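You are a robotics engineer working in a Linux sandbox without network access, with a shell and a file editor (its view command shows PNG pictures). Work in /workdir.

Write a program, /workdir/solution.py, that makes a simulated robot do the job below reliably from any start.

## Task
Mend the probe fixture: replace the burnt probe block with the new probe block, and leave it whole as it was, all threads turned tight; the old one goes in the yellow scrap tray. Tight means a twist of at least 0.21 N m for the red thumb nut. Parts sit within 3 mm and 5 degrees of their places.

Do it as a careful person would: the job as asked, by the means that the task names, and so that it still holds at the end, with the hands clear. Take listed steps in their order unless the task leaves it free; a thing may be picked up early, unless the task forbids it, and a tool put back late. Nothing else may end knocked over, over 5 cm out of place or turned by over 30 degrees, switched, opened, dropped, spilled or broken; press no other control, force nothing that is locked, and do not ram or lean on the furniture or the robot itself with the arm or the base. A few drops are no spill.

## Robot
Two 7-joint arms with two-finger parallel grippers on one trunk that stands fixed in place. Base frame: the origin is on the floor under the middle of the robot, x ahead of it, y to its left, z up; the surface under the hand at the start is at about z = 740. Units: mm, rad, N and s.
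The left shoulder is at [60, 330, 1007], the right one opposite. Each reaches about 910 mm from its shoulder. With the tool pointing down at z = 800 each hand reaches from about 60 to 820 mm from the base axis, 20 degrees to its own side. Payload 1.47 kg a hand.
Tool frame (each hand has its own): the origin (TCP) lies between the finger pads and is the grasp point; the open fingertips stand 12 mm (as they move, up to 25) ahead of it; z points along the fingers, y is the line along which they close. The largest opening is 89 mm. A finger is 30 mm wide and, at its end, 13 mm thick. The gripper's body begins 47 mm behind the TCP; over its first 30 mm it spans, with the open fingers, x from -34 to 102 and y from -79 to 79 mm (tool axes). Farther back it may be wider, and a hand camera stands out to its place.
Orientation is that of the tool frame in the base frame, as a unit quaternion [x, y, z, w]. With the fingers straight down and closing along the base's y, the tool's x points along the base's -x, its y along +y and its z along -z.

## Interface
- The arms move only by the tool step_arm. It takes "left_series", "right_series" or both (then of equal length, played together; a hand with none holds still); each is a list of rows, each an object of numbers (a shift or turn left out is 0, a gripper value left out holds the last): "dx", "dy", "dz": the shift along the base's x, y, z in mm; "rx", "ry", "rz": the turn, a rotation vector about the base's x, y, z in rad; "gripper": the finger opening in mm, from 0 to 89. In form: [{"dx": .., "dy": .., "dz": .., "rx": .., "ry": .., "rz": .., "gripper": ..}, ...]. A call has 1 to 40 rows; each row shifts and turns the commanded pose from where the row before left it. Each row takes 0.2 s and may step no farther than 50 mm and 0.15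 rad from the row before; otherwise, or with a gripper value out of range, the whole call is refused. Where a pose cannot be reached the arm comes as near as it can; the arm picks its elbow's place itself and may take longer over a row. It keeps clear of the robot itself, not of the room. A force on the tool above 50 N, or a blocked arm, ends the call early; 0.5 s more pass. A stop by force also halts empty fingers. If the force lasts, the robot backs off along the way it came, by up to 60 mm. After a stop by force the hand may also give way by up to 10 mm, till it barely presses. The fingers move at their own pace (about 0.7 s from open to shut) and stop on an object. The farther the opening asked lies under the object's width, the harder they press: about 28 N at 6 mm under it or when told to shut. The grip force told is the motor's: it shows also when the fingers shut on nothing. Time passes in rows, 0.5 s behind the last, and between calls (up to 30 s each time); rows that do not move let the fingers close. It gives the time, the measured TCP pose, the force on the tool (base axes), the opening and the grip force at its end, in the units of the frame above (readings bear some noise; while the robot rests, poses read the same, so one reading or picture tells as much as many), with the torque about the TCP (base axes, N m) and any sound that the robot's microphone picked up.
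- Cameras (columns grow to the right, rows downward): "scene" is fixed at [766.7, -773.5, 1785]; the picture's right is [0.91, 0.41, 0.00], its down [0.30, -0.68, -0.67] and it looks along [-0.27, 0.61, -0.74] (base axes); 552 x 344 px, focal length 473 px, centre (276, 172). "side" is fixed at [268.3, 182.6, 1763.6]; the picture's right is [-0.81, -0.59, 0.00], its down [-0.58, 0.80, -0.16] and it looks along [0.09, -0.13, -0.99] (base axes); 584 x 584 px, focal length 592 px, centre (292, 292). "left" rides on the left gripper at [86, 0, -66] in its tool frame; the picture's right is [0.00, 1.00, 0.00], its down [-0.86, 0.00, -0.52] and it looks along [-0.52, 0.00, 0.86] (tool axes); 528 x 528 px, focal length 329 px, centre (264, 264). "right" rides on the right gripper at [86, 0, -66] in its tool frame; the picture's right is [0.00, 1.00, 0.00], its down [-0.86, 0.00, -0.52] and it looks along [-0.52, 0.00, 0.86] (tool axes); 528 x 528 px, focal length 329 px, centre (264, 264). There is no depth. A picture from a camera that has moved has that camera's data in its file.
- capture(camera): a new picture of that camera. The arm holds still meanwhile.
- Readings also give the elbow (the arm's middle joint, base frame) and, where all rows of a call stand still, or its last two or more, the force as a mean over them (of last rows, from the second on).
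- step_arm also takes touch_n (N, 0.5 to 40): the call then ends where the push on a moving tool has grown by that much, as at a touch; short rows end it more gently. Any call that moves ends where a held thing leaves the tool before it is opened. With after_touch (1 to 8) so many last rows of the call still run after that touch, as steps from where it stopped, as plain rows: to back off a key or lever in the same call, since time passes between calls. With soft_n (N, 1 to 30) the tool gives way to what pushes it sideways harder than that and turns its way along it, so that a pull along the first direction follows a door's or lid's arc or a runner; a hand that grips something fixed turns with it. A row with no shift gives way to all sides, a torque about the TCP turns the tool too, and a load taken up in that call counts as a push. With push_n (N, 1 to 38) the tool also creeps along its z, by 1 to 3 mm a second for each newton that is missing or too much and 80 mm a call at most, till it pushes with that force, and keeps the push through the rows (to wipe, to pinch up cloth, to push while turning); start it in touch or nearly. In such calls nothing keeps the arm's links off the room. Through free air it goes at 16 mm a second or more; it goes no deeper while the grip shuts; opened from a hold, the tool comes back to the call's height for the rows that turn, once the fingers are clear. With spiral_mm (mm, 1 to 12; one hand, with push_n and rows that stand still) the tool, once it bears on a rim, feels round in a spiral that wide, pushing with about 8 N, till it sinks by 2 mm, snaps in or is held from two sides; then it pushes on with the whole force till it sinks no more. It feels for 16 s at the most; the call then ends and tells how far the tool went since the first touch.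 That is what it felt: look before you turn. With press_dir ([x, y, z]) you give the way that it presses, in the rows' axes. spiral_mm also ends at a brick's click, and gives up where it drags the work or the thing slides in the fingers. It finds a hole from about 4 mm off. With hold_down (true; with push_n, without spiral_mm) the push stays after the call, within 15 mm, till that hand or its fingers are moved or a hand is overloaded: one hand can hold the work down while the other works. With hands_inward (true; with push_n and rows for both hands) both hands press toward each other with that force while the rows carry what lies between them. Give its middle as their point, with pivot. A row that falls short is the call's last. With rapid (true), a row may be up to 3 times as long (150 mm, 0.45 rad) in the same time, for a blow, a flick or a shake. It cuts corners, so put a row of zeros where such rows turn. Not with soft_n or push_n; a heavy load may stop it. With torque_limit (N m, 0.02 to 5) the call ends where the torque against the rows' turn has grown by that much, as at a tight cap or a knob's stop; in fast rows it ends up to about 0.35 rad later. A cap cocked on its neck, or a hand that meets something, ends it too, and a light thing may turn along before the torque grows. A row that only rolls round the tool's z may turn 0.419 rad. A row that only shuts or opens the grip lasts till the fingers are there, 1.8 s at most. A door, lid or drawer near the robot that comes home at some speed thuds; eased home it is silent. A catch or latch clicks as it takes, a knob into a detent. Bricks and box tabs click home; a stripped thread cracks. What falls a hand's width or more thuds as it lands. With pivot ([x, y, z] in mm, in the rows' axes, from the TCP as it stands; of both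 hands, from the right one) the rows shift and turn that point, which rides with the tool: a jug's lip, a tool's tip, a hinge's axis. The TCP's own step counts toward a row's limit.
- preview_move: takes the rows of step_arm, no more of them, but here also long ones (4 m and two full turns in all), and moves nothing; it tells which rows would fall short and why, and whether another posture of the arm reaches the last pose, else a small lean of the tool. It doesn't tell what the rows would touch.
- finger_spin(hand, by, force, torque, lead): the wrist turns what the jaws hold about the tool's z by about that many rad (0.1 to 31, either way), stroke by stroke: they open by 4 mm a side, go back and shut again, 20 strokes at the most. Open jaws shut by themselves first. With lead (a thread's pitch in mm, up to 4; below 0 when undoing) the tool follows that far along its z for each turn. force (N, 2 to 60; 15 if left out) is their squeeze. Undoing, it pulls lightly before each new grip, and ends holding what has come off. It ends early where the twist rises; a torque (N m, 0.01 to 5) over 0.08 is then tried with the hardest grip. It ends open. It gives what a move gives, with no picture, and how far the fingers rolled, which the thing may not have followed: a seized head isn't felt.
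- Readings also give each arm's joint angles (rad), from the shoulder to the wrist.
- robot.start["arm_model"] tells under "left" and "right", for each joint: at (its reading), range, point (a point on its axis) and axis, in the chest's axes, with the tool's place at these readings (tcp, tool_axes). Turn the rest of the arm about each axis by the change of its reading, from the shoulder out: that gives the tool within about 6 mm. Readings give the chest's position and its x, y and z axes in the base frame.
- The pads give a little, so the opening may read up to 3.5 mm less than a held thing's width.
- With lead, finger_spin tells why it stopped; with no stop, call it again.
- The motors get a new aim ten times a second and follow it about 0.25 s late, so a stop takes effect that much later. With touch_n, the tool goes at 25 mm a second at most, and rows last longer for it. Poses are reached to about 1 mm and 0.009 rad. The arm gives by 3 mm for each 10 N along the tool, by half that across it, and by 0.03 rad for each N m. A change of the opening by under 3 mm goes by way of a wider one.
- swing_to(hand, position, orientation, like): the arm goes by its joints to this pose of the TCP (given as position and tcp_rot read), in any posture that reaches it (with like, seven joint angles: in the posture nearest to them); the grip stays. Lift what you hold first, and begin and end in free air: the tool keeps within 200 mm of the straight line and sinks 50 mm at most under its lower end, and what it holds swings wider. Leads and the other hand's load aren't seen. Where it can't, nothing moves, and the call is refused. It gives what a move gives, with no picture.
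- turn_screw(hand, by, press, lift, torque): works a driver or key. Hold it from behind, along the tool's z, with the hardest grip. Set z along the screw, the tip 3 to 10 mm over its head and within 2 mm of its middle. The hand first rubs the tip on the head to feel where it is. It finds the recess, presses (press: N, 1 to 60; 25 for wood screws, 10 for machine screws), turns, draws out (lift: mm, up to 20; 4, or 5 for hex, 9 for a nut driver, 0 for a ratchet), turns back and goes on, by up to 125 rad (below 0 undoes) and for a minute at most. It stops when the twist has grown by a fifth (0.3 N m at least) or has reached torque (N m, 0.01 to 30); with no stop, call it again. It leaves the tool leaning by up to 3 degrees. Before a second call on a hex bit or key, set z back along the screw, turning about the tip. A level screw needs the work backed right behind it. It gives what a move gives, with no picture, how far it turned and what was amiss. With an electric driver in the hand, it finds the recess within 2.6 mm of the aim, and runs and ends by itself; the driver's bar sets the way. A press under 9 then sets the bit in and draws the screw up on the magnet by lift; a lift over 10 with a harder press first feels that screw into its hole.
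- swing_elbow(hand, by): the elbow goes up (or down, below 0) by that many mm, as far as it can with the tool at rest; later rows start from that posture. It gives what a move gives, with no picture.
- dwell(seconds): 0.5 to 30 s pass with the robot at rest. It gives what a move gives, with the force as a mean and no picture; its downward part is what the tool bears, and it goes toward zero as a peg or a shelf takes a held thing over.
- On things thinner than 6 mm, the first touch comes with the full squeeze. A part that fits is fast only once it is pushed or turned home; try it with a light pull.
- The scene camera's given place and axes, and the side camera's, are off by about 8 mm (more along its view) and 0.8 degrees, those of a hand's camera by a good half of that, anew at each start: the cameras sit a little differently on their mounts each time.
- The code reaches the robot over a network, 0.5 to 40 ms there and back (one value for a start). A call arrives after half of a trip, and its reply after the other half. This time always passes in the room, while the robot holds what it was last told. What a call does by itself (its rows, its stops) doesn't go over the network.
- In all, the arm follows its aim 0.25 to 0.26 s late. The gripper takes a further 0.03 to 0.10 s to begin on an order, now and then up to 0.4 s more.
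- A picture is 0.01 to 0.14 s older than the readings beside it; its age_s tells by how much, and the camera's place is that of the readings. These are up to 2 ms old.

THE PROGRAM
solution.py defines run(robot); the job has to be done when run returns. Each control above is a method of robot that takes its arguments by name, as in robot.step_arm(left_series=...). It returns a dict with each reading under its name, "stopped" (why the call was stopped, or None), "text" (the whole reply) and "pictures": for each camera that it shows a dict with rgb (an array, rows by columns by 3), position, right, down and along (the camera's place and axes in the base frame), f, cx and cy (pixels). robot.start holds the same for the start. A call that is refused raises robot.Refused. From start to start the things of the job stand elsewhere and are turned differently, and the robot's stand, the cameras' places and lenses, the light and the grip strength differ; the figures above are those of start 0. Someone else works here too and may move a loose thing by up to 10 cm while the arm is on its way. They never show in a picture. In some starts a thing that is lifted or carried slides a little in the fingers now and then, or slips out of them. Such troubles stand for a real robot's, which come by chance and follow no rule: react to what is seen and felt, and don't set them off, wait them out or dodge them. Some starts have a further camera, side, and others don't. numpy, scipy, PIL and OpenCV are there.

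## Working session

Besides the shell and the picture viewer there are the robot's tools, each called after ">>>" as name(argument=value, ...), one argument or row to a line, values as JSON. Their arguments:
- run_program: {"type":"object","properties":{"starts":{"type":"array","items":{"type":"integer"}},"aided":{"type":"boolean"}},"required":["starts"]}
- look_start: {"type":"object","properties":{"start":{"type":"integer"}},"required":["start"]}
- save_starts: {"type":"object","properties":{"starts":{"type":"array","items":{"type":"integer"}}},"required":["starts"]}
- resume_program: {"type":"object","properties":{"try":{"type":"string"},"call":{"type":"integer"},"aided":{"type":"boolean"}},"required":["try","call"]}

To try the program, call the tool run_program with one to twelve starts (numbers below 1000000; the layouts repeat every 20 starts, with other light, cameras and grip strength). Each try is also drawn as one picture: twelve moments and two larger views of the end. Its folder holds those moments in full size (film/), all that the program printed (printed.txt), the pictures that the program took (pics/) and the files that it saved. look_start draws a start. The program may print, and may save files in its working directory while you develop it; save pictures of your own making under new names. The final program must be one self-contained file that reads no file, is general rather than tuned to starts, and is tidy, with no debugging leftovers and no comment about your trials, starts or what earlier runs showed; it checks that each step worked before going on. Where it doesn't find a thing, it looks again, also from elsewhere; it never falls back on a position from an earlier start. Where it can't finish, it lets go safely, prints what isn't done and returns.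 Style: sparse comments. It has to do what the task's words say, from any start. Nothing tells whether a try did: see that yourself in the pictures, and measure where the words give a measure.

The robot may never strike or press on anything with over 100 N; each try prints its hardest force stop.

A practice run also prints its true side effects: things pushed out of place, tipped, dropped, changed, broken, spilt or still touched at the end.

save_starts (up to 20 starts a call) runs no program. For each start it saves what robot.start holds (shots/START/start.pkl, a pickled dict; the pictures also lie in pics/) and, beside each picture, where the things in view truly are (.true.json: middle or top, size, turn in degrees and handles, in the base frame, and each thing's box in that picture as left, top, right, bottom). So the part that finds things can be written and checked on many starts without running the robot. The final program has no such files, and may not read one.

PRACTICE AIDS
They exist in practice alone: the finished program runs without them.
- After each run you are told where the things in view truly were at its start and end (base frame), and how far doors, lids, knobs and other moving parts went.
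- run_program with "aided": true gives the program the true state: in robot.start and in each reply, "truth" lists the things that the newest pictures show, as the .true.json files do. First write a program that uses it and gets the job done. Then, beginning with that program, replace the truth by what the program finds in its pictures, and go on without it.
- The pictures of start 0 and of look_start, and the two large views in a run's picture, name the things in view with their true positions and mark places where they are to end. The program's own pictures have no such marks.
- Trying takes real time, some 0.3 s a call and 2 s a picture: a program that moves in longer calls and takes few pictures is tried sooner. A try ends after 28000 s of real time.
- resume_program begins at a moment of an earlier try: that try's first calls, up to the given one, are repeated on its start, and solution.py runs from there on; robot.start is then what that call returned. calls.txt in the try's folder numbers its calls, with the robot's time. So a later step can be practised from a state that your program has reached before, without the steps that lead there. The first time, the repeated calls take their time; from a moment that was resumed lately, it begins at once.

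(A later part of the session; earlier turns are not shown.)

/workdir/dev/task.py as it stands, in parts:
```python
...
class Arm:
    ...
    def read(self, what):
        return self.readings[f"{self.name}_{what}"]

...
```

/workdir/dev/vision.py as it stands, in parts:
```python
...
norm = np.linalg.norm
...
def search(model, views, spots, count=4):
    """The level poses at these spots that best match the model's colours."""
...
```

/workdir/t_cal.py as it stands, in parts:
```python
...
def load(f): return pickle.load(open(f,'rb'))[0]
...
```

```bash
cd /workdir && sed -n 352,408p dev/task.py; cat dev/tail_torque.py; tail -25 runs/018_start47/printed.txt; ls runs/018_start47
```

```text
                for lift in (0, 3):
                    grasp = frame((shift, 0, part.grasp_height + lift), turn)
                    cost = self.hand_cost(arm, part.pose @ grasp, part) + abs(shift) / 6 + lift
                    if goal is not None and not part.shape.round:
                        cost += self.hand_cost(arm, goal @ grasp, part)
                    options.append((cost, grasp))
        cost, grasp = min(options, key=lambda option: option[0])
        self.log("  grasp", part.name, grasp, float(cost), float(arm.wrist_for(part.pose @ grasp)))  # DBG
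        if cost > 40 or tilt(part.pose) > 0.7:
            raise Trouble(f"the {part.name} lies where it cannot be gripped")
        return grasp

    def take(self, arm, part, goal):
        grasp = self.best_grasp(arm, part, goal)
        hand = part.pose @ grasp
        self.travel(arm, hand @ frame((0, 0, 55)), part.open)
        if not self.track(part, arm.look()) or norm((part.pose @ grasp - hand)[:3, 3]) > 15:
            self.find(arm, part)
            raise Trouble(f"the {part.name} was not where it had been")
        hand = part.pose @ grasp
        arm.settle(hand @ frame((0, 0, part.solid.height + 30 - part.grasp_height)))
        blocked = arm.move(hand, step=4, touch_n=6)
        if blocked or not self.track(part, arm.look()) or norm((part.pose @ grasp - hand)[:3, 3]) > 3:
            arm.move(arm.aim @ frame((0, 0, 40)), step=15)
            raise Trouble(f"the fingers did not get round the {part.name}")
        arm.move(part.shut, rest=1)
        self.note_hold(arm, part)

    def note_hold(self, arm, part):
        if abs(arm.read("opening") - part.width + 1) > 3.5:
            raise Trouble(f"the fingers did not close on the {part.name}")
        (x, _, z), yaw, lean = split(inv(arm.pose) @ part.pose)
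        yaw = 0 if part.shape.round else PI * np.round(yaw / PI)
        part.held, arm.load = frame((x, 0, z), yaw, lean * [0, 1, 0]), part
        part.pose = arm.pose @ part.held
        self.log("  holds", part.name, part.held, arm.read("opening"), arm.read("gripper_force"))  # DBG

    def still_holds(self, arm):
        """Keep the load's pose up to date; a load that is gone is dropped from the books."""
        part = arm.load
        if part:
            part.pose = arm.pose @ part.held
            if arm.read("opening") < part.width - 5.5:
                arm.load = None
        return arm.load is not None

    def measure_hold(self, arm, part):
        view = arm.look()
        pose, support = fit(part.model, arm.pose @ part.held, [view], UNMOVED, 1.5)
        self.log("  in hand", inv(arm.pose) @ pose, support, arm.read("opening"), arm.read("gripper_force"))  # DBG
        for change in ([0, 0, 0, 0, 0, 0], [0, 0, -4, 0, 0.2, 0], [0, 0, -4, 0, -0.2, 0]):
            if support < 0.75:
                slid, better = fit(part.model, nudged(arm.pose @ part.held, change), [view], SLID, 8)
                self.log("  slid?", inv(arm.pose) @ slid, better)  # DBG
                if better > support + 0.1:
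                    pose, support = slid, better
        if support > 0.4:
import pickle as _pk
_rec, _n = [], {}
_vi, _fit, _run = View.__init__, fit, run
def _view_init(self, picture, camera):
    _vi(self, picture, camera)
    self.key = np.array(picture["position"])
View.__init__ = _view_init
def fit(model, pose, views, spread, reach=10.0, mount_spread=None):
    import sys
    mount = views[0].camera.mount.copy()
    out = _fit(model, pose, views, spread, reach, mount_spread)
    names = {id(v): k for k, v in globals().items() if isinstance(v, Shape)}
    _rec.append(dict(by=sys._getframe(1).f_code.co_name, model=[(names.get(id(s), 'POCKET'), t) for s, t in model], pose=pose, views=[v.key for v in views], spread=spread, reach=reach, ms=mount_spread, mount=mount, balance=views[0].camera.balance, out=out))
    return out
def run(robot):
    try: _run(robot)
    finally: _pk.dump(_rec, open('fits.pkl', 'wb'))
_calls = []
_call = Arm.call
def _rec_call(self, control, **a):
    reply = _call(self, control, **a)
    _calls.append((self.name, control, {k: (len(v) if k.endswith('series') else v) for k, v in a.items()}, {k: v for k, v in reply.items() if k not in ('pictures', 'text')}, reply['text'][-150:]))
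    return reply
Arm.call = _rec_call
_run2 = run
def run(robot):
    try: _run2(robot)
    finally: _pk.dump(_calls, open('calls.pkl', 'wb'))
_w = Job.withdraw
def _withdraw(self):
    arm = self.left
    def yaw(seat):
        at = (self.fixture @ seat)[:3, 3]
        t = [t for t in arm.call("capture", camera="left")["truth"] if "nut" in t["name"] and norm(np.array(t["centre"][:2]) - at[:2]) < 20]
        return t[0]["yaw"] if t else None
    if not arm.load and all(n.pose is not None and n.off(self.fixture @ s)[0] < 2 for n, s in zip(self.nuts, NUT_SEATS)):
        for nut, seat in zip(self.nuts, NUT_SEATS):
            self.travel(arm, self.nut_hand(seat, 22, 0.0), nut.open)
            arm.settle(self.nut_hand(seat, 19, 0.0))
            arm.move(self.nut_hand(seat, 0, 0.0), step=4)
            ys = [yaw(seat)]
            for k in range(3):
                arm.move(nut.open, self.nut_hand(seat, 0, 0.0), 0, rest=1)
                arm.move(self.nut_hand(seat, 0, 1.0))
                if abs(wrap(np.radians(yaw(seat) - ys[0]))) > 0.85: break
            ys.append(yaw(seat))
            for tq in (0.1, 0.2, 0.25):
                arm.move(nut.open, self.nut_hand(seat, 0, 1.0))
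                r = arm.call("finger_spin", hand=arm.name, by=2.0, force=25, lead=PITCH, torque=tq); arm.sync()
                ys.append(yaw(seat))
            print("TIGHTNESS", [round(float(np.degrees(wrap(np.radians(y - ys[0]))))) for y in ys], ys[0])
            arm.move(nut.open); arm.move(raised(arm.aim, 30), step=8)
    _w(self)
Job.withdraw = _withdraw
237 == take off the guard plate elbows 1218.20 1252.90
237 spot [357.2 240.8 740.3 y90.0 t0.0] 352.38
237   grasp guard plate [0.0 0.0 24.0 y0.0 t0.0] 0.39 -0.69
243   track guard plate [397.4 -79.3 812.1 y90.0 t0.1] 0.99
248   track guard plate [397.3 -79.2 812.4 y90.0 t0.1] 0.99
250   holds guard plate [-0.1 0.0 -24.0 y0.0 t0.4] 56.00 23.30
255 TROUBLE stopped in row 16 (left hand): the held thing left the tool; the commanded pose is now the measured one
268   candidate guard plate [388.2 121.2 740.2 y40.0 t0.0] [385.1 123.0 740.4 y39.8 t0.1] 0.94 True
268   candidate guard plate [367.2 107.2 740.2 y40.0 t0.0] [370.4 110.6 739.8 y39.9 t0.0] 0.64 True
268   candidate guard plate [346.2 93.2 740.2 y40.0 t0.0] [342.3 87.6 740.2 y39.4 t0.0] 0.49 True
268   candidate guard plate [416.2 149.2 740.2 y40.0 t0.0] [408.2 142.2 740.0 y40.0 t0.0] 0.64 True
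268   candidate guard plate [311.2 135.2 740.2 y120.0 t0.0] [300.9 130.3 738.2 y129.1 t0.0] 0.27 True
268 found guard plate [385.1 123.0 740.4 y39.8 t0.1]
268 spot [357.2 240.8 740.3 y90.0 t0.0] 352.38
268   grasp guard plate [0.0 0.0 24.0 y180.0 t0.0] 0.62 1.26
273   track guard plate [384.4 122.6 740.7 y39.9 t0.5] 1.00
279   track guard plate [384.4 122.6 740.1 y40.0 t0.1] 0.98
280   holds guard plate [-0.5 0.0 -25.4 y-180.0 t0.5] 56.00 22.70
286   in hand [-1.4 0.3 -25.4 y-179.9 t0.7] 1.00 56.00 22.40
290   gap -0.43 [-0.9  0.8] [-0.1, 0.4, -1.9]
294   track guard plate [356.5 241.5 740.1 y90.1 t0.2] 1.00
294 == put the burnt block in the scrap tray elbows 1305.20 1254.40
Could not put the burnt block in the scrap tray: stopped in row 24 (left hand): the arm was blocked (forearm on something outside); the commanded pose is now the measured one.
Not done: put the burnt block in the scrap tray; fit the new block; refit the guard plate; screw the first nut tight; screw the second nut tight.
The left hand could not withdraw: stopped in row 4 (left hand): the arm was blocked (forearm on something outside); the commanded pose is now the measured one
calls.pkl
calls.txt
film
film.png
fits.pkl
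pics
printed.txt
solution.py
```

```bash
cd /workdir && cat > my/elb.py <<'E'
import pickle,sys,numpy as np
np.set_printoptions(precision=2,suppress=True,linewidth=200)
c=pickle.load(open('/workdir/runs/%s/calls.pkl'%sys.argv[1],'rb'))
a=int(sys.argv[2]) if len(sys.argv)>2 else 0
b=int(sys.argv[3]) if len(sys.argv)>3 else len(c)
for i,(arm,ctl,args,r,t) in list(enumerate(c))[a:b]:
    if ctl in('capture','dwell'): continue
    print(i,arm[0],ctl[:6],'%.0f'%r['time_s'],np.round(r[arm+'_position']),'elbow',np.round(r[arm+'_elbow']),np.array(r[arm+'_joint angles']),r.get('stopped') or '')
E
python3 my/elb.py 018_start47 | awk 'NR<30 || NR>90' | cut -c1-200
```

```text
0 r step_a 4 [ 328. -502. 1060.] elbow [ -86. -417. 1254.] [ 0.34 -0.74 -0.63  2.25 -0.41  1.52 -1.37] 
1 l step_a 8 [397. -27. 935.] elbow [ 117.  268. 1292.] [ 0.92  0.1  -0.1   2.01  0.02  1.03 -2.28] 
4 l step_a 11 [ 440. -133.  934.] elbow [ 158.  177. 1242.] [ 1.06  0.48 -0.23  1.51  0.11  1.17 -0.96] 
7 l step_a 15 [406. -26. 934.] elbow [ 110.  257. 1292.] [ 1.19  0.13 -0.4   2.    0.06  1.02  0.48] 
10 l step_a 19 [462. -61. 935.] elbow [ 134.  197. 1264.] [ 1.27  0.38 -0.59  1.71  0.23  1.12  1.84] 
13 l step_a 24 [398.  -7. 879.] elbow [ 106.  245. 1292.] [ 1.39  0.16 -0.63  2.15  0.13  0.86  2.1 ] 
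14 l step_a 26 [398.  -6. 866.] elbow [ 111.  241. 1284.] [ 1.38  0.19 -0.62  2.16  0.15  0.83  2.08] stopped in row 8 (left hand): the force on the tool changed by as much as was asked; the commanded
15 l step_a 27 [398.  -7. 880.] elbow [ 106.  250. 1289.] [ 1.39  0.16 -0.62  2.15  0.12  0.87  2.11] 
16 l step_a 28 [399. -80. 879.] elbow [ 113.  194. 1266.] [ 1.4   0.35 -0.56  1.92  0.22  0.94  2.3 ] 
19 l step_a 34 [397. -80. 880.] elbow [ 138.  222. 1271.] [ 0.98  0.29 -0.11  1.93  0.05  0.92 -0.73] 
22 l step_a 41 [ 424.  110. 1044.] elbow [  70.  347. 1302.] [ 0.85 -0.19 -0.29  2.01 -0.05  1.31 -2.05] 
25 l step_a 43 [ 425.  111. 1044.] elbow [  66.  334. 1304.] [ 0.64 -0.18 -0.09  2.01 -0.02  1.31  0.02] 
28 l step_a 46 [ 426.  111. 1044.] elbow [  57.  324. 1306.] [ 0.45 -0.18  0.09  2.01  0.01  1.31  2.1 ] 
31 l step_a 57 [396. -10. 877.] elbow [ 126.  265. 1290.] [ 0.75  0.14  0.03  2.15  0.    0.86 -2.2 ] 
32 l step_a 58 [397.  -8. 873.] elbow [ 128.  264. 1290.] [ 0.75  0.14  0.03  2.15  0.    0.85 -2.2 ] 
33 l step_a 58 [396.  -8. 872.] elbow [ 129.  261. 1289.] [ 0.75  0.14  0.03  2.16 -0.01  0.83 -2.2 ] 
34 l step_a 59 [397.  -7. 871.] elbow [ 128.  264. 1288.] [ 0.76  0.14  0.03  2.16 -0.01  0.84 -2.19] 
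35 l step_a 60 [397.  -8. 871.] elbow [ 128.  264. 1288.] [ 0.75  0.15  0.03  2.15  0.    0.84 -2.2 ] 
36 l step_a 61 [397.  -7. 853.] elbow [ 136.  258. 1286.] [ 0.75  0.18  0.04  2.17  0.    0.79 -2.2 ] 
37 l step_a 64 [397.  -8. 853.] elbow [ 123.  242. 1286.] [ 1.13  0.19 -0.35  2.17  0.09  0.8   2.14] 
38 l step_a 66 [397.  -8. 853.] elbow [ 123.  246. 1285.] [ 1.13  0.19 -0.35  2.17  0.09  0.8   2.14] 
39 l step_a 69 [397.  -7. 852.] elbow [ 136.  261. 1284.] [ 0.73  0.18  0.05  2.18 -0.    0.79 -2.2 ] 
40 l step_a 73 [397.  -9. 852.] elbow [ 123.  244. 1284.] [ 1.11  0.19 -0.33  2.17  0.09  0.79  2.13] 
41 l step_a 74 [397.  -9. 852.] elbow [ 123.  244. 1284.] [ 1.11  0.19 -0.33  2.17  0.09  0.79  2.14] 
42 l step_a 78 [397.  -7. 853.] elbow [ 137.  258. 1288.] [ 0.7   0.18  0.08  2.18 -0.02  0.79 -2.19] 
43 l step_a 81 [397.  -9. 854.] elbow [ 124.  244. 1284.] [ 1.09  0.19 -0.31  2.17  0.08  0.8   2.15] 
44 l step_a 82 [397.  -9. 854.] elbow [ 123.  246. 1285.] [ 1.09  0.19 -0.31  2.17  0.08  0.8   2.14] 
45 l step_a 86 [396.  -7. 854.] elbow [ 135.  260. 1288.] [ 0.7   0.17  0.09  2.18 -0.01  0.79 -2.19] 
46 l step_a 89 [397.  -8. 854.] elbow [ 122.  242. 1286.] [ 1.08  0.19 -0.3   2.17  0.07  0.8   2.15] 
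118 l step_a 236 [ 449. -152.  870.] elbow [ 186.  167. 1218.] [ 0.9   0.6  -0.01  1.5   0.    1.05  0.89] 
121 l step_a 242 [398. -79. 891.] elbow [ 159.  239. 1273.] [ 0.65  0.29  0.26  1.91 -0.09  0.95 -0.62] 
124 l step_a 244 [396. -79. 850.] elbow [ 170.  230. 1264.] [ 0.65  0.35  0.25  1.95 -0.11  0.86 -0.62] 
125 l step_a 245 [398. -80. 853.] elbow [ 170.  230. 1264.] [ 0.65  0.35  0.25  1.95 -0.11  0.87 -0.62] 
126 l step_a 245 [398. -79. 853.] elbow [ 168.  231. 1266.] [ 0.65  0.34  0.25  1.96 -0.12  0.85 -0.6 ] 
127 l step_a 246 [398. -78. 852.] elbow [ 171.  232. 1266.] [ 0.64  0.34  0.25  1.96 -0.1   0.85 -0.62] 
128 l step_a 247 [398. -79. 836.] elbow [ 178.  226. 1262.] [ 0.65  0.37  0.25  1.97 -0.12  0.81 -0.61] 
131 l step_a 250 [398. -79. 836.] elbow [ 175.  226. 1263.] [ 0.65  0.37  0.25  1.97 -0.11  0.81 -0.61] 
132 l step_a 252 [398. -77. 867.] elbow [ 167.  235. 1268.] [ 0.64  0.32  0.26  1.94 -0.1   0.89 -0.62] 
133 l step_a 255 [380.  72. 868.] elbow [  90.  305. 1306.] [ 0.48 -0.05  0.2   2.41  0.02  0.78 -0.91] stopped in row 16 (left hand): the held thing left the tool; the commanded pose is now the measu
134 l step_a 256 [380.  71. 868.] elbow [  90.  305. 1306.] [ 0.48 -0.05  0.2   2.41  0.02  0.78 -0.91] 
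135 l step_a 257 [379.  72. 899.] elbow [  70.  313. 1302.] [ 0.48 -0.11  0.2   2.37  0.04  0.88 -0.92] 
136 l step_a 261 [ 380.   71. 1045.] elbow [  46.  335. 1304.] [ 0.59 -0.23  0.08  2.06  0.02  1.31 -2.12] 
139 l step_a 264 [ 380.   70. 1045.] elbow [  36.  325. 1305.] [ 0.37 -0.24  0.27  2.06  0.07  1.31 -0.05] 
142 l step_a 266 [ 380.   71. 1046.] elbow [  25.  311. 1300.] [ 0.13 -0.27  0.48  2.06  0.12  1.32  2.  ] 
145 l step_a 272 [386. 122. 817.] elbow [ 103.  303. 1301.] [ 0.17 -0.    0.39  2.53  0.01  0.62  1.26] 
148 l step_a 274 [385. 122. 782.] elbow [ 133.  296. 1294.] [ 0.18  0.1   0.38  2.55 -0.1   0.49  1.34] 
149 l step_a 275 [384. 123. 780.] elbow [ 134.  295. 1293.] [ 0.18  0.1   0.38  2.56 -0.1   0.48  1.34] 
150 l step_a 276 [383. 122. 780.] elbow [ 134.  293. 1295.] [ 0.18  0.1   0.38  2.56 -0.1   0.48  1.35] 
151 l step_a 276 [383. 122. 780.] elbow [ 134.  293. 1295.] [ 0.18  0.1   0.38  2.56 -0.1   0.48  1.35] 
152 l step_a 278 [383. 123. 765.] elbow [ 146.  292. 1290.] [ 0.19  0.15  0.36  2.57 -0.15  0.44  1.38] 
155 l step_a 280 [383. 123. 766.] elbow [ 144.  296. 1291.] [ 0.19  0.15  0.36  2.57 -0.15  0.44  1.38] 
156 l step_a 282 [384. 122. 805.] elbow [ 111.  303. 1300.] [ 0.18  0.02  0.39  2.55 -0.03  0.56  1.3 ] 
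157 l step_a 285 [355. 240. 804.] elbow [  47.  316. 1304.] [ 0.03 -0.22  0.29  2.81  0.1   0.54  1.8 ] 
160 l step_a 288 [357. 239. 774.] elbow [  82.  312. 1301.] [ 0.01 -0.1   0.31  2.82  0.04  0.41  1.84] 
161 l step_a 289 [357. 239. 770.] elbow [  87.  313. 1304.] [ 0.   -0.08  0.31  2.82  0.03  0.39  1.85] 
162 l step_a 290 [356. 240. 765.] elbow [  93.  315. 1302.] [-0.   -0.06  0.31  2.82  0.02  0.38  1.86] stopped in row 5 (left hand): the force on the tool changed by as much as was asked; the command
163 l step_a 292 [356. 240. 765.] elbow [  93.  315. 1302.] [-0.   -0.06  0.31  2.82  0.02  0.38  1.86] 
164 l step_a 293 [355. 239. 787.] elbow [  65.  315. 1304.] [ 0.02 -0.15  0.3   2.82  0.08  0.47  1.82] 
165 l step_a 293 [354. 241. 817.] elbow [  29.  317. 1301.] [ 0.04 -0.27  0.29  2.81  0.12  0.6   1.79] 
168 l step_a 301 [ 336.  267. 1021.] elbow [ -59.  421. 1263.] [ 0.56 -0.71 -0.25  2.47 -0.18  1.37 -0.81] stopped in row 24 (left hand): the arm was blocked (forearm on something outside); the comman
169 r step_a 302 [ 328. -480. 1061.] elbow [ -90. -416. 1250.] [ 0.35 -0.76 -0.59  2.29 -0.4   1.53 -1.37] 
170 l step_a 304 [ 337.  274. 1036.] elbow [ -62.  420. 1261.] [ 0.54 -0.7  -0.23  2.43 -0.17  1.41 -1.08] stopped in row 4 (left hand): the arm was blocked (forearm on something outside); the command
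```

```bash
cd /workdir && cat > my/elb2.py <<'E'
import pickle,sys,glob,numpy as np,re
np.set_printoptions(precision=2,suppress=True,linewidth=200)
for d in sorted(glob.glob('/workdir/runs/01[678]_*')):
    try: c=pickle.load(open(d+'/calls.pkl','rb'))
    except: continue
    t=open(d+'/printed.txt').read()
    m=re.search(r'touched \S+ \[(\S+) (\S+)',t)
    fx,fy=map(float,m.groups()) if m else (0,0)
    out=[]
    for arm,sh in (('left',(60,330)),('right',(60,-330))):
        E=np.array([r[arm+'_elbow'] for a,ctl,args,r,t in c if arm+'_elbow' in r]);P=np.array([r[arm+'_position'] for a,ctl,args,r,t in c if arm+'_elbow' in r])
        u=P[:,:2]-sh; r=np.linalg.norm(u,axis=1); u/=r[:,None]
        e=E[:,:2]-sh
        oop=u[:,0]*e[:,1]-u[:,1]*e[:,0]
        i=E[:,1].argmax() if arm=='left' else E[:,1].argmin()
        out.append('%s start e%s p%s; ext e%s p%s oop %.0f..%.0f'%(arm[0],E[0].round(),P[0].round(),E[i].round(),P[i].round(),oop.min(),oop.max()))
    print(d[-11:],fx,fy,'\n   ','\n    '.join(out))
E
python3 my/elb2.py; python3 - <<'E'
import pickle,numpy as np,json,glob
for s in range(20):
    st=pickle.load(open(f'/workdir/shots/{s}/start.pkl','rb'))
    T={}
    for f in glob.glob(f'/workdir/shots/{s}/**/*.true.json',recursive=True):
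        j=json.load(open(f))
        for t in (j if isinstance(j,list) else j.get('things',[])): T[t['name']]=t
    nb=[t for k,t in T.items() if 'new' in k]
    pl=[t for k,t in T.items() if 'plate' in k]
    g=lambda t:np.round(t.get('centre',t.get('middle',t.get('top')))[:2])
    print(s,'L',np.round(st['left_position']),np.round(st['left_elbow']),'R',np.round(st['right_position']),'fix',g(pl[0]) if pl else None,'new',g(nb[0]) if nb else None, round(np.linalg.norm(g(nb[0])-[60,330])) if nb else None)
E
```

```text
018_start20 446.8 20.8 
    l start e[  26.  441. 1280.] p[ 350.  177. 1111.]; ext e[  26.  441. 1280.] p[ 350.  177. 1111.] oop -47..95
    r start e[ -80. -389. 1263.] p[ 329. -500. 1060.]; ext e[ -92. -421. 1246.] p[ 328. -460. 1059.] oop -148..53
018_start35 397.5 -130.1 
    l start e[ 170.  269. 1276.] p[ 498.   -4. 1052.]; ext e[ -70.  368. 1274.] p[ 330.  220. 1062.] oop -18..85
    r start e[ -87. -465. 1226.] p[ 330. -500. 1059.]; ext e[ -88. -467. 1228.] p[ 330. -500. 1060.] oop -195..-190
018_start36 496.2 -30.0 
    l start e[  58.  348. 1303.] p[ 438.  149. 1020.]; ext e[ -87.  404. 1252.] p[ 328.  320. 1059.] oop -80..85
    r start e[ -83. -413. 1255.] p[ 329. -499. 1059.]; ext e[ -90. -426. 1246.] p[ 330. -461. 1059.] oop -152..103
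018_start37 396.9 -30.6 
    l start e[ 102.  309. 1300.] p[ 484.  121. 1045.]; ext e[ -80.  424. 1253.] p[ 330.  319. 1060.] oop -181..88
    r start e[ -87. -449. 1241.] p[ 331. -500. 1059.]; ext e[ -87. -449. 1241.] p[ 331. -500. 1059.] oop -179..38
018_start39 397.7 20.8 
    l start e[  59.  394. 1298.] p[ 428.  176. 1045.]; ext e[ -88.  419. 1248.] p[ 331.  372. 1060.] oop -19..110
    r start e[ -80. -383. 1267.] p[ 329. -500. 1058.]; ext e[ -88. -403. 1256.] p[ 330. -461. 1060.] oop -131..19
018_start45 397.3 -79.4 
    l start e[  82.  314. 1302.] p[ 453.   97. 1034.]; ext e[ -67.  419. 1261.] p[ 329.  272. 1059.] oop -19..89
    r start e[ -85. -450. 1238.] p[ 331. -501. 1060.]; ext e[ -84. -455. 1234.] p[ 331. -501. 1061.] oop -183..17
018_start47 397.2 -79.3 
    l start e[  46.  361. 1302.] p[ 380.   96. 1102.]; ext e[ -62.  424. 1262.] p[ 336.  268. 1021.] oop -47..64
    r start e[ -86. -417. 1254.] p[ 328. -502. 1060.]; ext e[ -86. -417. 1254.] p[ 328. -502. 1060.] oop -152..-148
018_start51 497.7 70.3 
    l start e[  66.  527. 1231.] p[ 386.  255. 1052.]; ext e[  47.  618. 1079.] p[ 329.  422. 1061.] oop 19..278
    r start e[ -82. -395. 1263.] p[ 330. -500. 1060.]; ext e[ -54. -558. 1166.] p[ 329. -460. 1058.] oop -255..90
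0 L [ 406.  222. 1055.] [  11.  385. 1296.] R [ 360. -155. 1119.] fix [447.  20.] new [496. 316.] 436
1 L [ 368.  133. 1094.] [  33.  392. 1297.] R [ 439. -147. 1052.] fix [547.  20.] new [643. 246.] 589
2 L [ 415.  204. 1053.] [  23.  378. 1298.] R [ 357. -161. 1126.] fix [547.  20.] new [475. 231.] 427
3 L [ 422.  190. 1022.] [  36.  365. 1301.] R [ 352. -172. 1124.] fix [397.  20.] new [517. 221.] 470
4 L [ 423.  187. 1040.] [  36.  366. 1299.] R [ 432. -166. 1030.] fix [547.  20.] new [686. 257.] 630
5 L [ 445.  126. 1033.] [  77.  341. 1304.] R [ 440. -308. 1033.] fix [397. -80.] new [491. 237.] 441
6 L [ 438.  148. 1044.] [  60.  346. 1302.] R [ 450. -240. 1097.] fix [447.  20.] new [596.  -6.] 633
7 L [461.  40. 997.] [ 120.  291. 1295.] R [ 386. -254. 1110.] fix [397. -80.] new [522. 127.] 505
8 L [ 362.  150. 1084.] [  35.  424. 1290.] R [ 440. -143. 1043.] fix [447.  20.] new [390. 253.] 339
9 L [ 437.  152. 1045.] [  59.  348. 1304.] R [ 418. -199. 1018.] fix [497. -30.] new [627. 170.] 589
10 L [ 437.  154. 1061.] [  56.  349. 1304.] R [ 427. -178. 1076.] fix [397.  20.] new [421. 242.] 372
11 L [ 514.  350. 1037.] [ 108.  230. 1284.] R [ 375. -113. 1090.] fix [497.  70.] new [717. 349.] 657
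12 L [ 425.  182. 1024.] [  67.  415. 1291.] R [ 375. -113. 1109.] fix [497.  20.] new [535. 210.] 490
13 L [ 431.  170. 1070.] [  60.  380. 1302.] R [ 446. -122. 1056.] fix [497.  20.] new [628. 349.] 568
14 L [ 407.  221. 1082.] [  12.  379. 1296.] R [ 366. -139. 1108.] fix [497.  20.] new [722. 331.] 662
15 L [ 389.   48. 1061.] [  63.  323. 1304.] R [ 390. -394. 1075.] fix [ 397. -130.] new [470. 127.] 458
16 L [ 423.  188. 1055.] [  60.  415. 1292.] R [ 358. -159. 1098.] fix [497. -30.] new [496. 270.] 440
17 L [ 447.  119. 1044.] [  81.  340. 1307.] R [ 396. -239. 1079.] fix [397. -30.] new [298. 199.] 272
18 L [ 421.  192. 1026.] [  32.  370. 1301.] R [ 428. -177. 1035.] fix [447.  20.] new [581. 225.] 531
19 L [ 355.  166. 1091.] [  13.  416. 1288.] R [ 359. -156. 1109.] fix [397.  20.] new [461. 370.] 403
```

View /workdir/runs/018_start47/film.png

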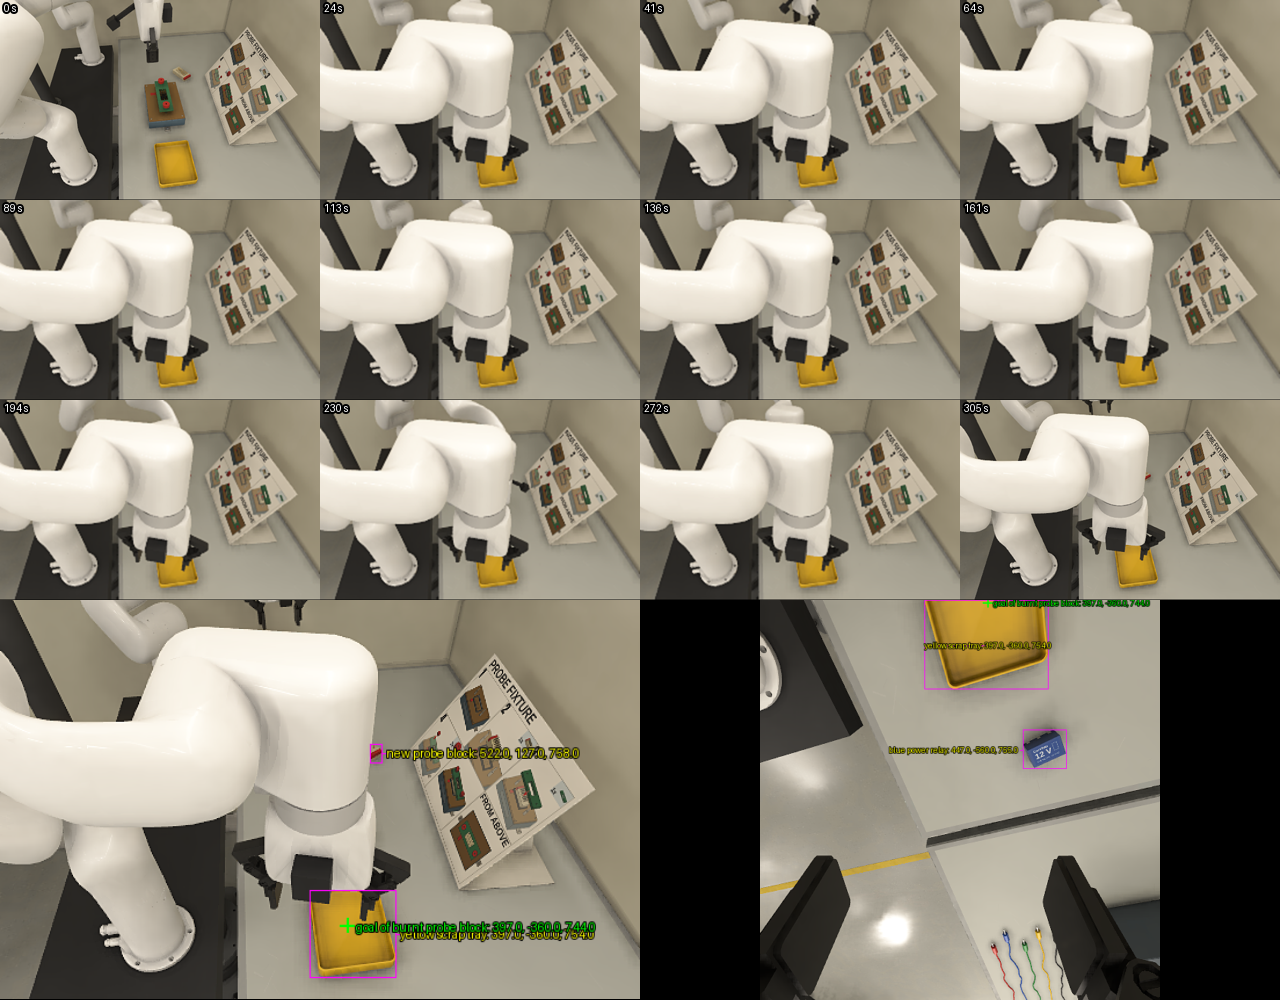

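```bash
cd /workdir && sed -n 316,354p dev/task.py; python3 my/elb.py 018_start35 | awk 'NR<22 || (NR>80)' | cut -c1-150 | awk 'NR%2==0' | head -50; python3 my/elb.py 018_start51 | awk 'NR%14==0' | cut -c1-130
```

```text
            else:
                pose, support = fit(part.model, guess, views, np.add(LEVEL, [4, 4, 2, 0, 0, 0.1]), 12)
            if support < 0.8 and part is not self.tray:
                pose, support = max((pose, support), fit(part.model, guess, views, ANYHOW, 14), key=lambda r: r[1])
            lowest = apply(pose, part.shape.vertices)[:, 2].min()
            stands = self.table - 6 < lowest < self.ground(apply(pose, part.shape.base), part, 5).max() + 6
            pose = self.oriented(part, pose, views)
            self.log("  candidate", part.name, guess, pose, support, stands)  # DBG
            if support > 0.62 and stands and pose is not None and all(norm(pose[:3, 3] - at) > 20 for at in others):
                results.append((support, pose))
        if results:
            part.pose = max(results, key=lambda result: result[0])[1]
            self.log("found", part.name, part.pose)  # DBG
        return bool(results)

    def track(self, part, view, spread=LEVEL):
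        """Update the pose of a part that lies near where it is thought to be."""
        model = BLOCK_IN_POCKET if part.shape is BLOCK and part.off(self.fixture)[0] < 4 else part.model
        pose, support = fit(model, part.pose, [view], UNMOVED, 1.5)
        if support < 0.75:
            pose, support = max((pose, support), fit(model, part.pose, [view], spread, 8), key=lambda r: r[1])
        pose, support = fit(model, pose, [view], spread, 1.5)
        self.log("  track", part.name, pose, support)  # DBG
        if support > 0.45:
            part.pose = pose
        return support > 0.45

    # Handling things

    def best_grasp(self, arm, part, goal):
        """The hand's pose in the part's frame that leaves most room here and at the goal."""
        turns = np.arange(12) * PI / 6 + split(inv(part.pose) @ self.fixture)[1] if part.shape.round else (0, PI)
        shifts = (0,) if part.shape.round else (0, 12, -12, 24, -24)
        options = []
        for turn in turns:
            for shift in shifts:
                for lift in (0, 3):
                    grasp = frame((shift, 0, part.grasp_height + lift), turn)
                    cost = self.hand_cost(arm, part.pose @ grasp, part) + abs(shift) / 6 + lift
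1 l step_a 8 [397. -70. 934.] elbow [ 150.  260. 1282.] [ 0.49  0.23  0.41  1.88 -0.1   1.06 -2.18] 
7 l step_a 15 [407. -71. 936.] elbow [ 138.  241. 1278.] [ 0.83  0.23  0.03  1.84 -0.01  1.07  0.53] 
13 l step_a 23 [398. -60. 888.] elbow [ 128.  229. 1278.] [ 1.06  0.24 -0.21  1.98  0.06  0.93  2.15] 
15 l step_a 28 [398. -59. 881.] elbow [ 129.  228. 1281.] [ 1.05  0.25 -0.21  1.99  0.06  0.9   2.16] 
19 l step_a 35 [ 398. -131.  880.] elbow [ 182.  213. 1251.] [ 0.67  0.44  0.32  1.74 -0.16  0.99 -0.53] 
25 l step_a 44 [ 429.   60. 1046.] elbow [  80.  305. 1304.] [ 0.26 -0.08  0.36  1.9   0.03  1.32 -0.02] 
31 l step_a 58 [398. -60. 878.] elbow [ 177.  270. 1275.] [ 0.24  0.31  0.66  1.99 -0.25  0.92 -2.02] 
33 l step_a 59 [398. -59. 872.] elbow [ 180.  268. 1272.] [ 0.24  0.32  0.66  2.   -0.25  0.9  -2.02] 
35 l step_a 61 [397. -58. 871.] elbow [ 178.  270. 1270.] [ 0.23  0.32  0.66  2.   -0.24  0.89 -2.03] 
37 l step_a 65 [397. -58. 852.] elbow [ 149.  229. 1272.] [ 0.82  0.29  0.04  2.02 -0.02  0.83  2.22] 
104 l step_a 217 [ 397. -203.  857.] elbow [ 165.  139. 1210.] [ 1.08  0.65 -0.1   1.45  0.08  1.04  2.15] 
106 l step_a 222 [ 398. -201.  858.] elbow [ 246.  187. 1193.] [ 0.51  0.76  0.69  1.44 -0.51  1.12 -1.92] 
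108 l step_a 226 [ 397. -202.  861.] elbow [ 167.  139. 1211.] [ 1.08  0.64 -0.1   1.45  0.08  1.05  2.16] 
112 l step_a 231 [ 450. -202.  852.] elbow [ 211.  140. 1178.] [ 0.87  0.78  0.1   1.25 -0.08  1.12  0.98] 
116 l step_a 234 [ 450. -202.  823.] elbow [ 216.  136. 1171.] [ 0.87  0.81  0.1   1.27 -0.08  1.06  0.99] 
118 l step_a 237 [ 450. -202.  819.] elbow [ 216.  133. 1170.] [ 0.87  0.82  0.1   1.28 -0.08  1.06  0.99] 
120 l step_a 239 [ 451. -202.  871.] elbow [ 209.  140. 1183.] [ 0.87  0.76  0.1   1.22 -0.08  1.17  0.98] 
126 l step_a 247 [ 398. -130.  853.] elbow [ 196.  212. 1242.] [ 0.6   0.49  0.39  1.76 -0.23  0.94 -0.49] 
128 l step_a 248 [ 397. -130.  852.] elbow [ 198.  211. 1242.] [ 0.6   0.49  0.39  1.77 -0.23  0.93 -0.49] 
130 l step_a 250 [ 398. -131.  835.] elbow [ 204.  206. 1235.] [ 0.61  0.53  0.38  1.76 -0.24  0.91 -0.47] 
134 l step_a 255 [ 398. -132.  866.] elbow [ 196.  209. 1244.] [ 0.6   0.48  0.4   1.74 -0.22  0.98 -0.49] 
138 l step_a 265 [338. 186. 772.] elbow [  84.  312. 1303.] [ 0.26 -0.07  0.23  2.8   0.03  0.42 -1.1 ] 
140 l step_a 267 [338. 186. 764.] elbow [  98.  306. 1304.] [ 0.25 -0.04  0.23  2.81  0.01  0.38 -1.09] stopped in row 5 (left hand): the force on the
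142 l step_a 269 [336. 186. 786.] elbow [  68.  314. 1302.] [ 0.27 -0.13  0.23  2.8   0.05  0.47 -1.13] 
146 l step_a 274 [ 332.  217. 1038.] elbow [ -67.  367. 1273.] [ 0.31 -0.64  0.07  2.4   0.04  1.38 -1.76] stopped in row 7 (left hand): the arm was b
148 l step_a 276 [ 330.  220. 1062.] elbow [ -70.  368. 1274.] [ 0.33 -0.65  0.04  2.34  0.02  1.45 -1.83] 
31 l step_a 59 [497. 141. 876.] elbow [ 255.  487. 1171.] [ 2.25 -0.99 -1.54  2.07 -1.04  1.32 -1.49] 
45 l step_a 90 [497. 142. 855.] elbow [ 185.  362. 1276.] [ 2.52 -0.35 -2.07  2.16 -0.41  0.85  2.5 ] 
59 l step_a 128 [498. 142. 857.] elbow [ 266.  500. 1140.] [ 2.26 -1.11 -1.54  2.08 -1.14  1.37 -1.45] 
79 l step_a 155 [498.  -2. 871.] elbow [ 326.  384. 1131.] [ 2.74 -1.13 -1.62  1.76 -1.15  1.45 -1.53] 
93 l step_a 190 [498.  -1. 855.] elbow [ 330.  391. 1113.] [ 2.73 -1.19 -1.61  1.78 -1.2   1.45 -1.51] 
107 l step_a 227 [497.  -2. 860.] elbow [ 269.  334. 1218.] [ 2.9  -0.68 -2.06  1.82 -0.68  1.07  2.65] 
131 l step_a 254 [498.  69. 836.] elbow [ 301.  438. 1140.] [ 2.52 -1.09 -1.67  1.96 -1.14  1.32 -0.32] 
157 r step_a 295 [ 497. -189. 1044.] elbow [  78. -254. 1295.] [ 2.06  0.26 -1.89  1.89  0.26  1.35  1.89] 
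183 r step_a 329 [ 497. -206.  782.] elbow [ 232. -469. 1205.] [ 2.24 -0.76 -1.9   2.23 -1.01  0.93 -0.58] stopped in row 4 (right
205 l step_a 364 [496.  71. 840.] elbow [ 297.  443. 1146.] [ 2.5  -1.06 -1.67  1.98 -1.12  1.29 -0.33] 
225 l step_a 387 [498. 330. 802.] elbow [ 161.  542. 1192.] [ 1.8  -0.87 -1.73  2.27 -1.06  1.05  0.73] 
247 l step_a 416 [552. 143. 820.] elbow [ 274.  440. 1183.] [ 2.46 -0.87 -1.9   1.93 -0.95  1.1   0.96] 
265 l step_a 436 [497. 142. 858.] elbow [ 194.  379. 1270.] [ 2.43 -0.4  -1.97  2.16 -0.49  0.88  2.55] 
279 l step_a 480 [497. 142. 852.] elbow [ 268.  498. 1135.] [ 2.26 -1.12 -1.55  2.08 -1.17  1.38 -1.43] 
295 l step_a 542 [552.  -0. 874.] elbow [ 305.  338. 1176.] [ 2.9  -0.88 -1.97  1.59 -0.84  1.25  1.08] 
315 l step_a 562 [498.  -2. 859.] elbow [ 300.  364. 1184.] [ 2.78 -0.89 -1.85  1.8  -0.93  1.21  0.71] 
331 l step_a 587 [497.  -2. 855.] elbow [ 258.  327. 1224.] [ 2.94 -0.63 -2.14  1.84 -0.62  1.02  2.6 ] 
345 l step_a 641 [497.  -1. 851.] elbow [ 265.  327. 1223.] [ 2.94 -0.65 -2.14  1.83 -0.64  1.03  2.61] 
361 l step_a 684 [496. 142. 852.] elbow [ 244.  464. 1197.] [ 2.27 -0.84 -1.68  2.11 -0.95  1.15  0.66] 
382 l step_a 741 [498.  -1. 872.] elbow [ 298.  367. 1183.] [ 2.77 -0.88 -1.82  1.79 -0.91  1.24  0.57] 
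403 l step_a 794 [498.  -1. 881.] elbow [ 280.  352. 1206.] [ 2.81 -0.76 -1.91  1.79 -0.78  1.18  1.45] 
```

```bash
cd /workdir && python3 - <<'E'
import pickle,numpy as np
np.set_printoptions(precision=2,suppress=True,linewidth=200)
for s in range(20):
    st=pickle.load(open(f'/workdir/shots/{s}/start.pkl','rb'))
    print(s,np.array(st['left_joint angles']),np.round(st['left_position']),'|',np.array(st['right_joint angles']),np.round(st['right_position']))
print(st['arm_model']['left'])
print(st['arm_model']['right'])
E
cat runs/018_start51/calls.txt | head -5
```

```text
0 [ 0.65 -0.41 -0.28  2.17 -0.11  1.37 -2.73] [ 406.  222. 1055.] | [ 1.12 -0.48 -0.43  2.01 -0.2   1.57 -2.41] [ 360. -155. 1119.]
1 [ 0.94 -0.39 -0.29  2.05 -0.11  1.48 -2.46] [ 368.  133. 1094.] | [ 1.51 -0.36 -0.91  2.   -0.29  1.37 -2.44] [ 439. -147. 1052.]
2 [ 0.66 -0.36 -0.27  2.14 -0.1   1.35 -2.71] [ 415.  204. 1053.] | [ 1.14 -0.5  -0.44  2.   -0.21  1.6  -2.4 ] [ 357. -161. 1126.]
3 [ 0.67 -0.32 -0.27  2.19 -0.09  1.25 -2.7 ] [ 422.  190. 1022.] | [ 1.12 -0.54 -0.43  2.03 -0.22  1.61 -2.4 ] [ 352. -172. 1124.]
4 [ 0.68 -0.31 -0.27  2.14 -0.08  1.31 -2.69] [ 423.  187. 1040.] | [ 1.44 -0.41 -0.87  2.1  -0.32  1.32 -2.45] [ 432. -166. 1030.]
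5 [ 0.91 -0.16 -0.39  2.01 -0.06  1.28 -2.6 ] [ 445.  126. 1033.] | [ 1.13 -0.56 -0.85  2.17 -0.42  1.39 -2.7 ] [ 440. -308. 1033.]
6 [ 0.7  -0.21 -0.23  2.03 -0.05  1.31 -2.65] [ 438.  148. 1044.] | [ 1.7  -0.72 -1.    1.9  -0.59  1.67 -2.37] [ 450. -240. 1097.]
7 [ 0.43  0.07  0.2   1.88 -0.01  1.2  -2.5 ] [461.  40. 997.] | [ 1.32 -0.72 -0.7   2.05 -0.44  1.67 -2.43] [ 386. -254. 1110.]
8 [ 1.1  -0.48 -0.43  2.12 -0.2   1.47 -2.4 ] [ 362.  150. 1084.] | [ 1.47 -0.32 -0.88  2.02 -0.25  1.34 -2.47] [ 440. -143. 1043.]
9 [ 0.7  -0.21 -0.23  2.04 -0.05  1.31 -2.65] [ 437.  152. 1045.] | [ 1.4  -0.54 -0.85  2.2  -0.41  1.34 -2.42] [ 418. -199. 1018.]
10 [ 0.7  -0.22 -0.23  2.   -0.05  1.36 -2.66] [ 437.  154. 1061.] | [ 1.45 -0.46 -0.84  2.   -0.34  1.47 -2.44] [ 427. -178. 1076.]
11 [-1.52 -0.39  1.27  1.92  0.38  1.36  2.79] [ 514.  350. 1037.] | [ 0.97 -0.34 -0.3   2.01 -0.1   1.45 -2.44] [ 375. -113. 1090.]
12 [ 1.24 -0.4  -0.73  2.16 -0.27  1.29 -2.51] [ 425.  182. 1024.] | [ 0.97 -0.33 -0.29  1.95 -0.09  1.51 -2.45] [ 375. -113. 1109.]
13 [ 1.03 -0.3  -0.53  2.01 -0.15  1.4  -2.6 ] [ 431.  170. 1070.] | [ 0.79 -0.14 -0.27  1.94 -0.04  1.34 -2.62] [ 446. -122. 1056.]
14 [ 0.64 -0.41 -0.27  2.09 -0.1   1.44 -2.73] [ 407.  221. 1082.] | [ 1.   -0.42 -0.34  2.01 -0.14  1.52 -2.45] [ 366. -139. 1108.]
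15 [ 0.59 -0.16  0.11  1.94  0.02  1.36 -2.45] [ 389.   48. 1061.] | [-1.05 -0.64  0.61  2.17  0.35  1.51  2.59] [ 390. -394. 1075.]
16 [ 1.18 -0.4  -0.67  2.09 -0.25  1.38 -2.54] [ 423.  188. 1055.] | [ 1.12 -0.51 -0.44  2.09 -0.21  1.52 -2.4 ] [ 358. -159. 1098.]
17 [ 0.92 -0.14 -0.39  1.96 -0.06  1.31 -2.6 ] [ 447.  119. 1044.] | [ 1.33 -0.68 -0.74  2.12 -0.44  1.56 -2.43] [ 396. -239. 1079.]
18 [ 0.67 -0.32 -0.27  2.18 -0.09  1.27 -2.7 ] [ 421.  192. 1026.] | [ 1.43 -0.46 -0.86  2.11 -0.35  1.35 -2.44] [ 428. -177. 1035.]
19 [ 0.93 -0.5  -0.31  2.13 -0.15  1.49 -2.48] [ 355.  166. 1091.] | [ 1.04 -0.48 -0.38  2.05 -0.17  1.54 -2.44] [ 359. -156. 1109.]
{'at': [0.92415, -0.50335, -0.3091, 2.13332, -0.14783, 1.49243, -2.47854], 'range': [[-3.05433, 3.05433], [-2.02458, 2.05949], [-3.05433, 3.05433], [-0.05236, 3.15905], [-3.05433, 3.05433], [-1.65806, 3.10669], [-3.05433, 3.05433]], 'point': [[60.0, 330.0, 0.0], [60.0, 330.0, 0.0], [-25.2, 442.8, 256.7], [14.0, 417.5, 280.8], [294.8, 212.6, 330.4], [294.8, 212.6, 330.4], [354.7, 165.8, 233.3]], 'axis': [[0.0, 0.0, -1.0], [0.7981, 0.6025, 0.0], [0.2906, -0.385, -0.8759], [0.5997, 0.7866, -0.1468], [-0.7857, 0.6136, 0.0784], [0.6155, 0.7881, 0.0], [0.0, -0.0001, 1.0]], 'slides': [False, False, False, False, False, False, False], 'tcp': [354.7, 165.8, 83.5], 'tool_axes': [[-1.0, 0.0, 0.0], [0.0, 1.0, 0.0001], [0.0, 0.0001, -1.0]]}
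{'at': [1.04231, -0.48049, -0.38013, 2.05146, -0.17296, 1.54043, -2.43456], 'range': [[-3.05433, 3.05433], [-2.02458, 2.05949], [-3.05433, 3.05433], [-0.05236, 3.15905], [-3.05433, 3.05433], [-1.65806, 3.10669], [-3.05433, 3.05433]], 'point': [[60.0, -330.0, 0.0], [60.0, -330.0, 0.0], [-8.3, -447.0, 259.8], [30.3, -419.5, 282.4], [301.0, -205.8, 348.6], [301.0, -205.8, 348.6], [358.9, -156.4, 251.7]], 'axis': [[0.0, 0.0, 1.0], [-0.8636, 0.5042, 0.0], [-0.2331, -0.3992, 0.8867], [-0.636, 0.7524, 0.1715], [0.76, 0.6492, -0.0294], [-0.6495, 0.7604, -0.0005], [0.0011, 0.0003, -1.0]], 'slides': [False, False, False, False, False, False, False], 'tcp': [359.0, -156.3, 101.9], 'tool_axes': [[-1.0, 0.0002, -0.0011], [0.0002, 1.0, 0.0003], [0.0011, 0.0003, -1.0]]}
1 3.5 s step_arm
2 8.0 s step_arm
3 9.1 s dwell
4 9.1 s capture
5 12.4 s step_arm
```

```bash
cd /workdir && cp solution.py my/solution_018.py && cat > solution.py <<'E'
import numpy as np
from scipy.spatial.transform import Rotation as R
np.set_printoptions(precision=2,suppress=True,linewidth=200)
def fk(m,q):
    T=np.eye(4)
    for p,a,q0,qi in zip(m['point'],m['axis'],m['at'],q):
        M=np.eye(4); M[:3,:3]=R.from_rotvec(np.array(a)*(qi-q0)).as_matrix(); M[:3,3]=p-M[:3,:3]@p
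        T=T@M
    return T[:3,:3]@m['tcp']+T[:3,3]
def run(robot):
    r=dict(robot.start)
    for h,side in(('left',-1),('right',1)):
        m=robot.start['arm_model'][h]
        q=np.array(r[h+'_joint angles']); p=np.array(r[h+'_position'])
        az=np.arctan2(p[1]-m['point'][0][1],p[0]-60)
        like=[side*az,0,0,2,0,1.3,float(q[6])]
        try:
            r.update(robot.swing_to(hand=h,position=r[h+'_position'],orientation=r[h+'_tcp_rot'],like=like))
        except robot.Refused as e: print('refused',e)
        q2=np.array(r[h+'_joint angles'])
        dev=np.array([fk(m,q+(q2-q)*t)-fk(m,q) for t in np.linspace(0,1,11)])
        print(h[0],p.round(),q,'->',q2,np.round(r[h+'_elbow']),'dev',dev.min(0).round(),dev.max(0).round(),'t',r['time_s'],r['stopped'])
E
```

```text
(no output)
```

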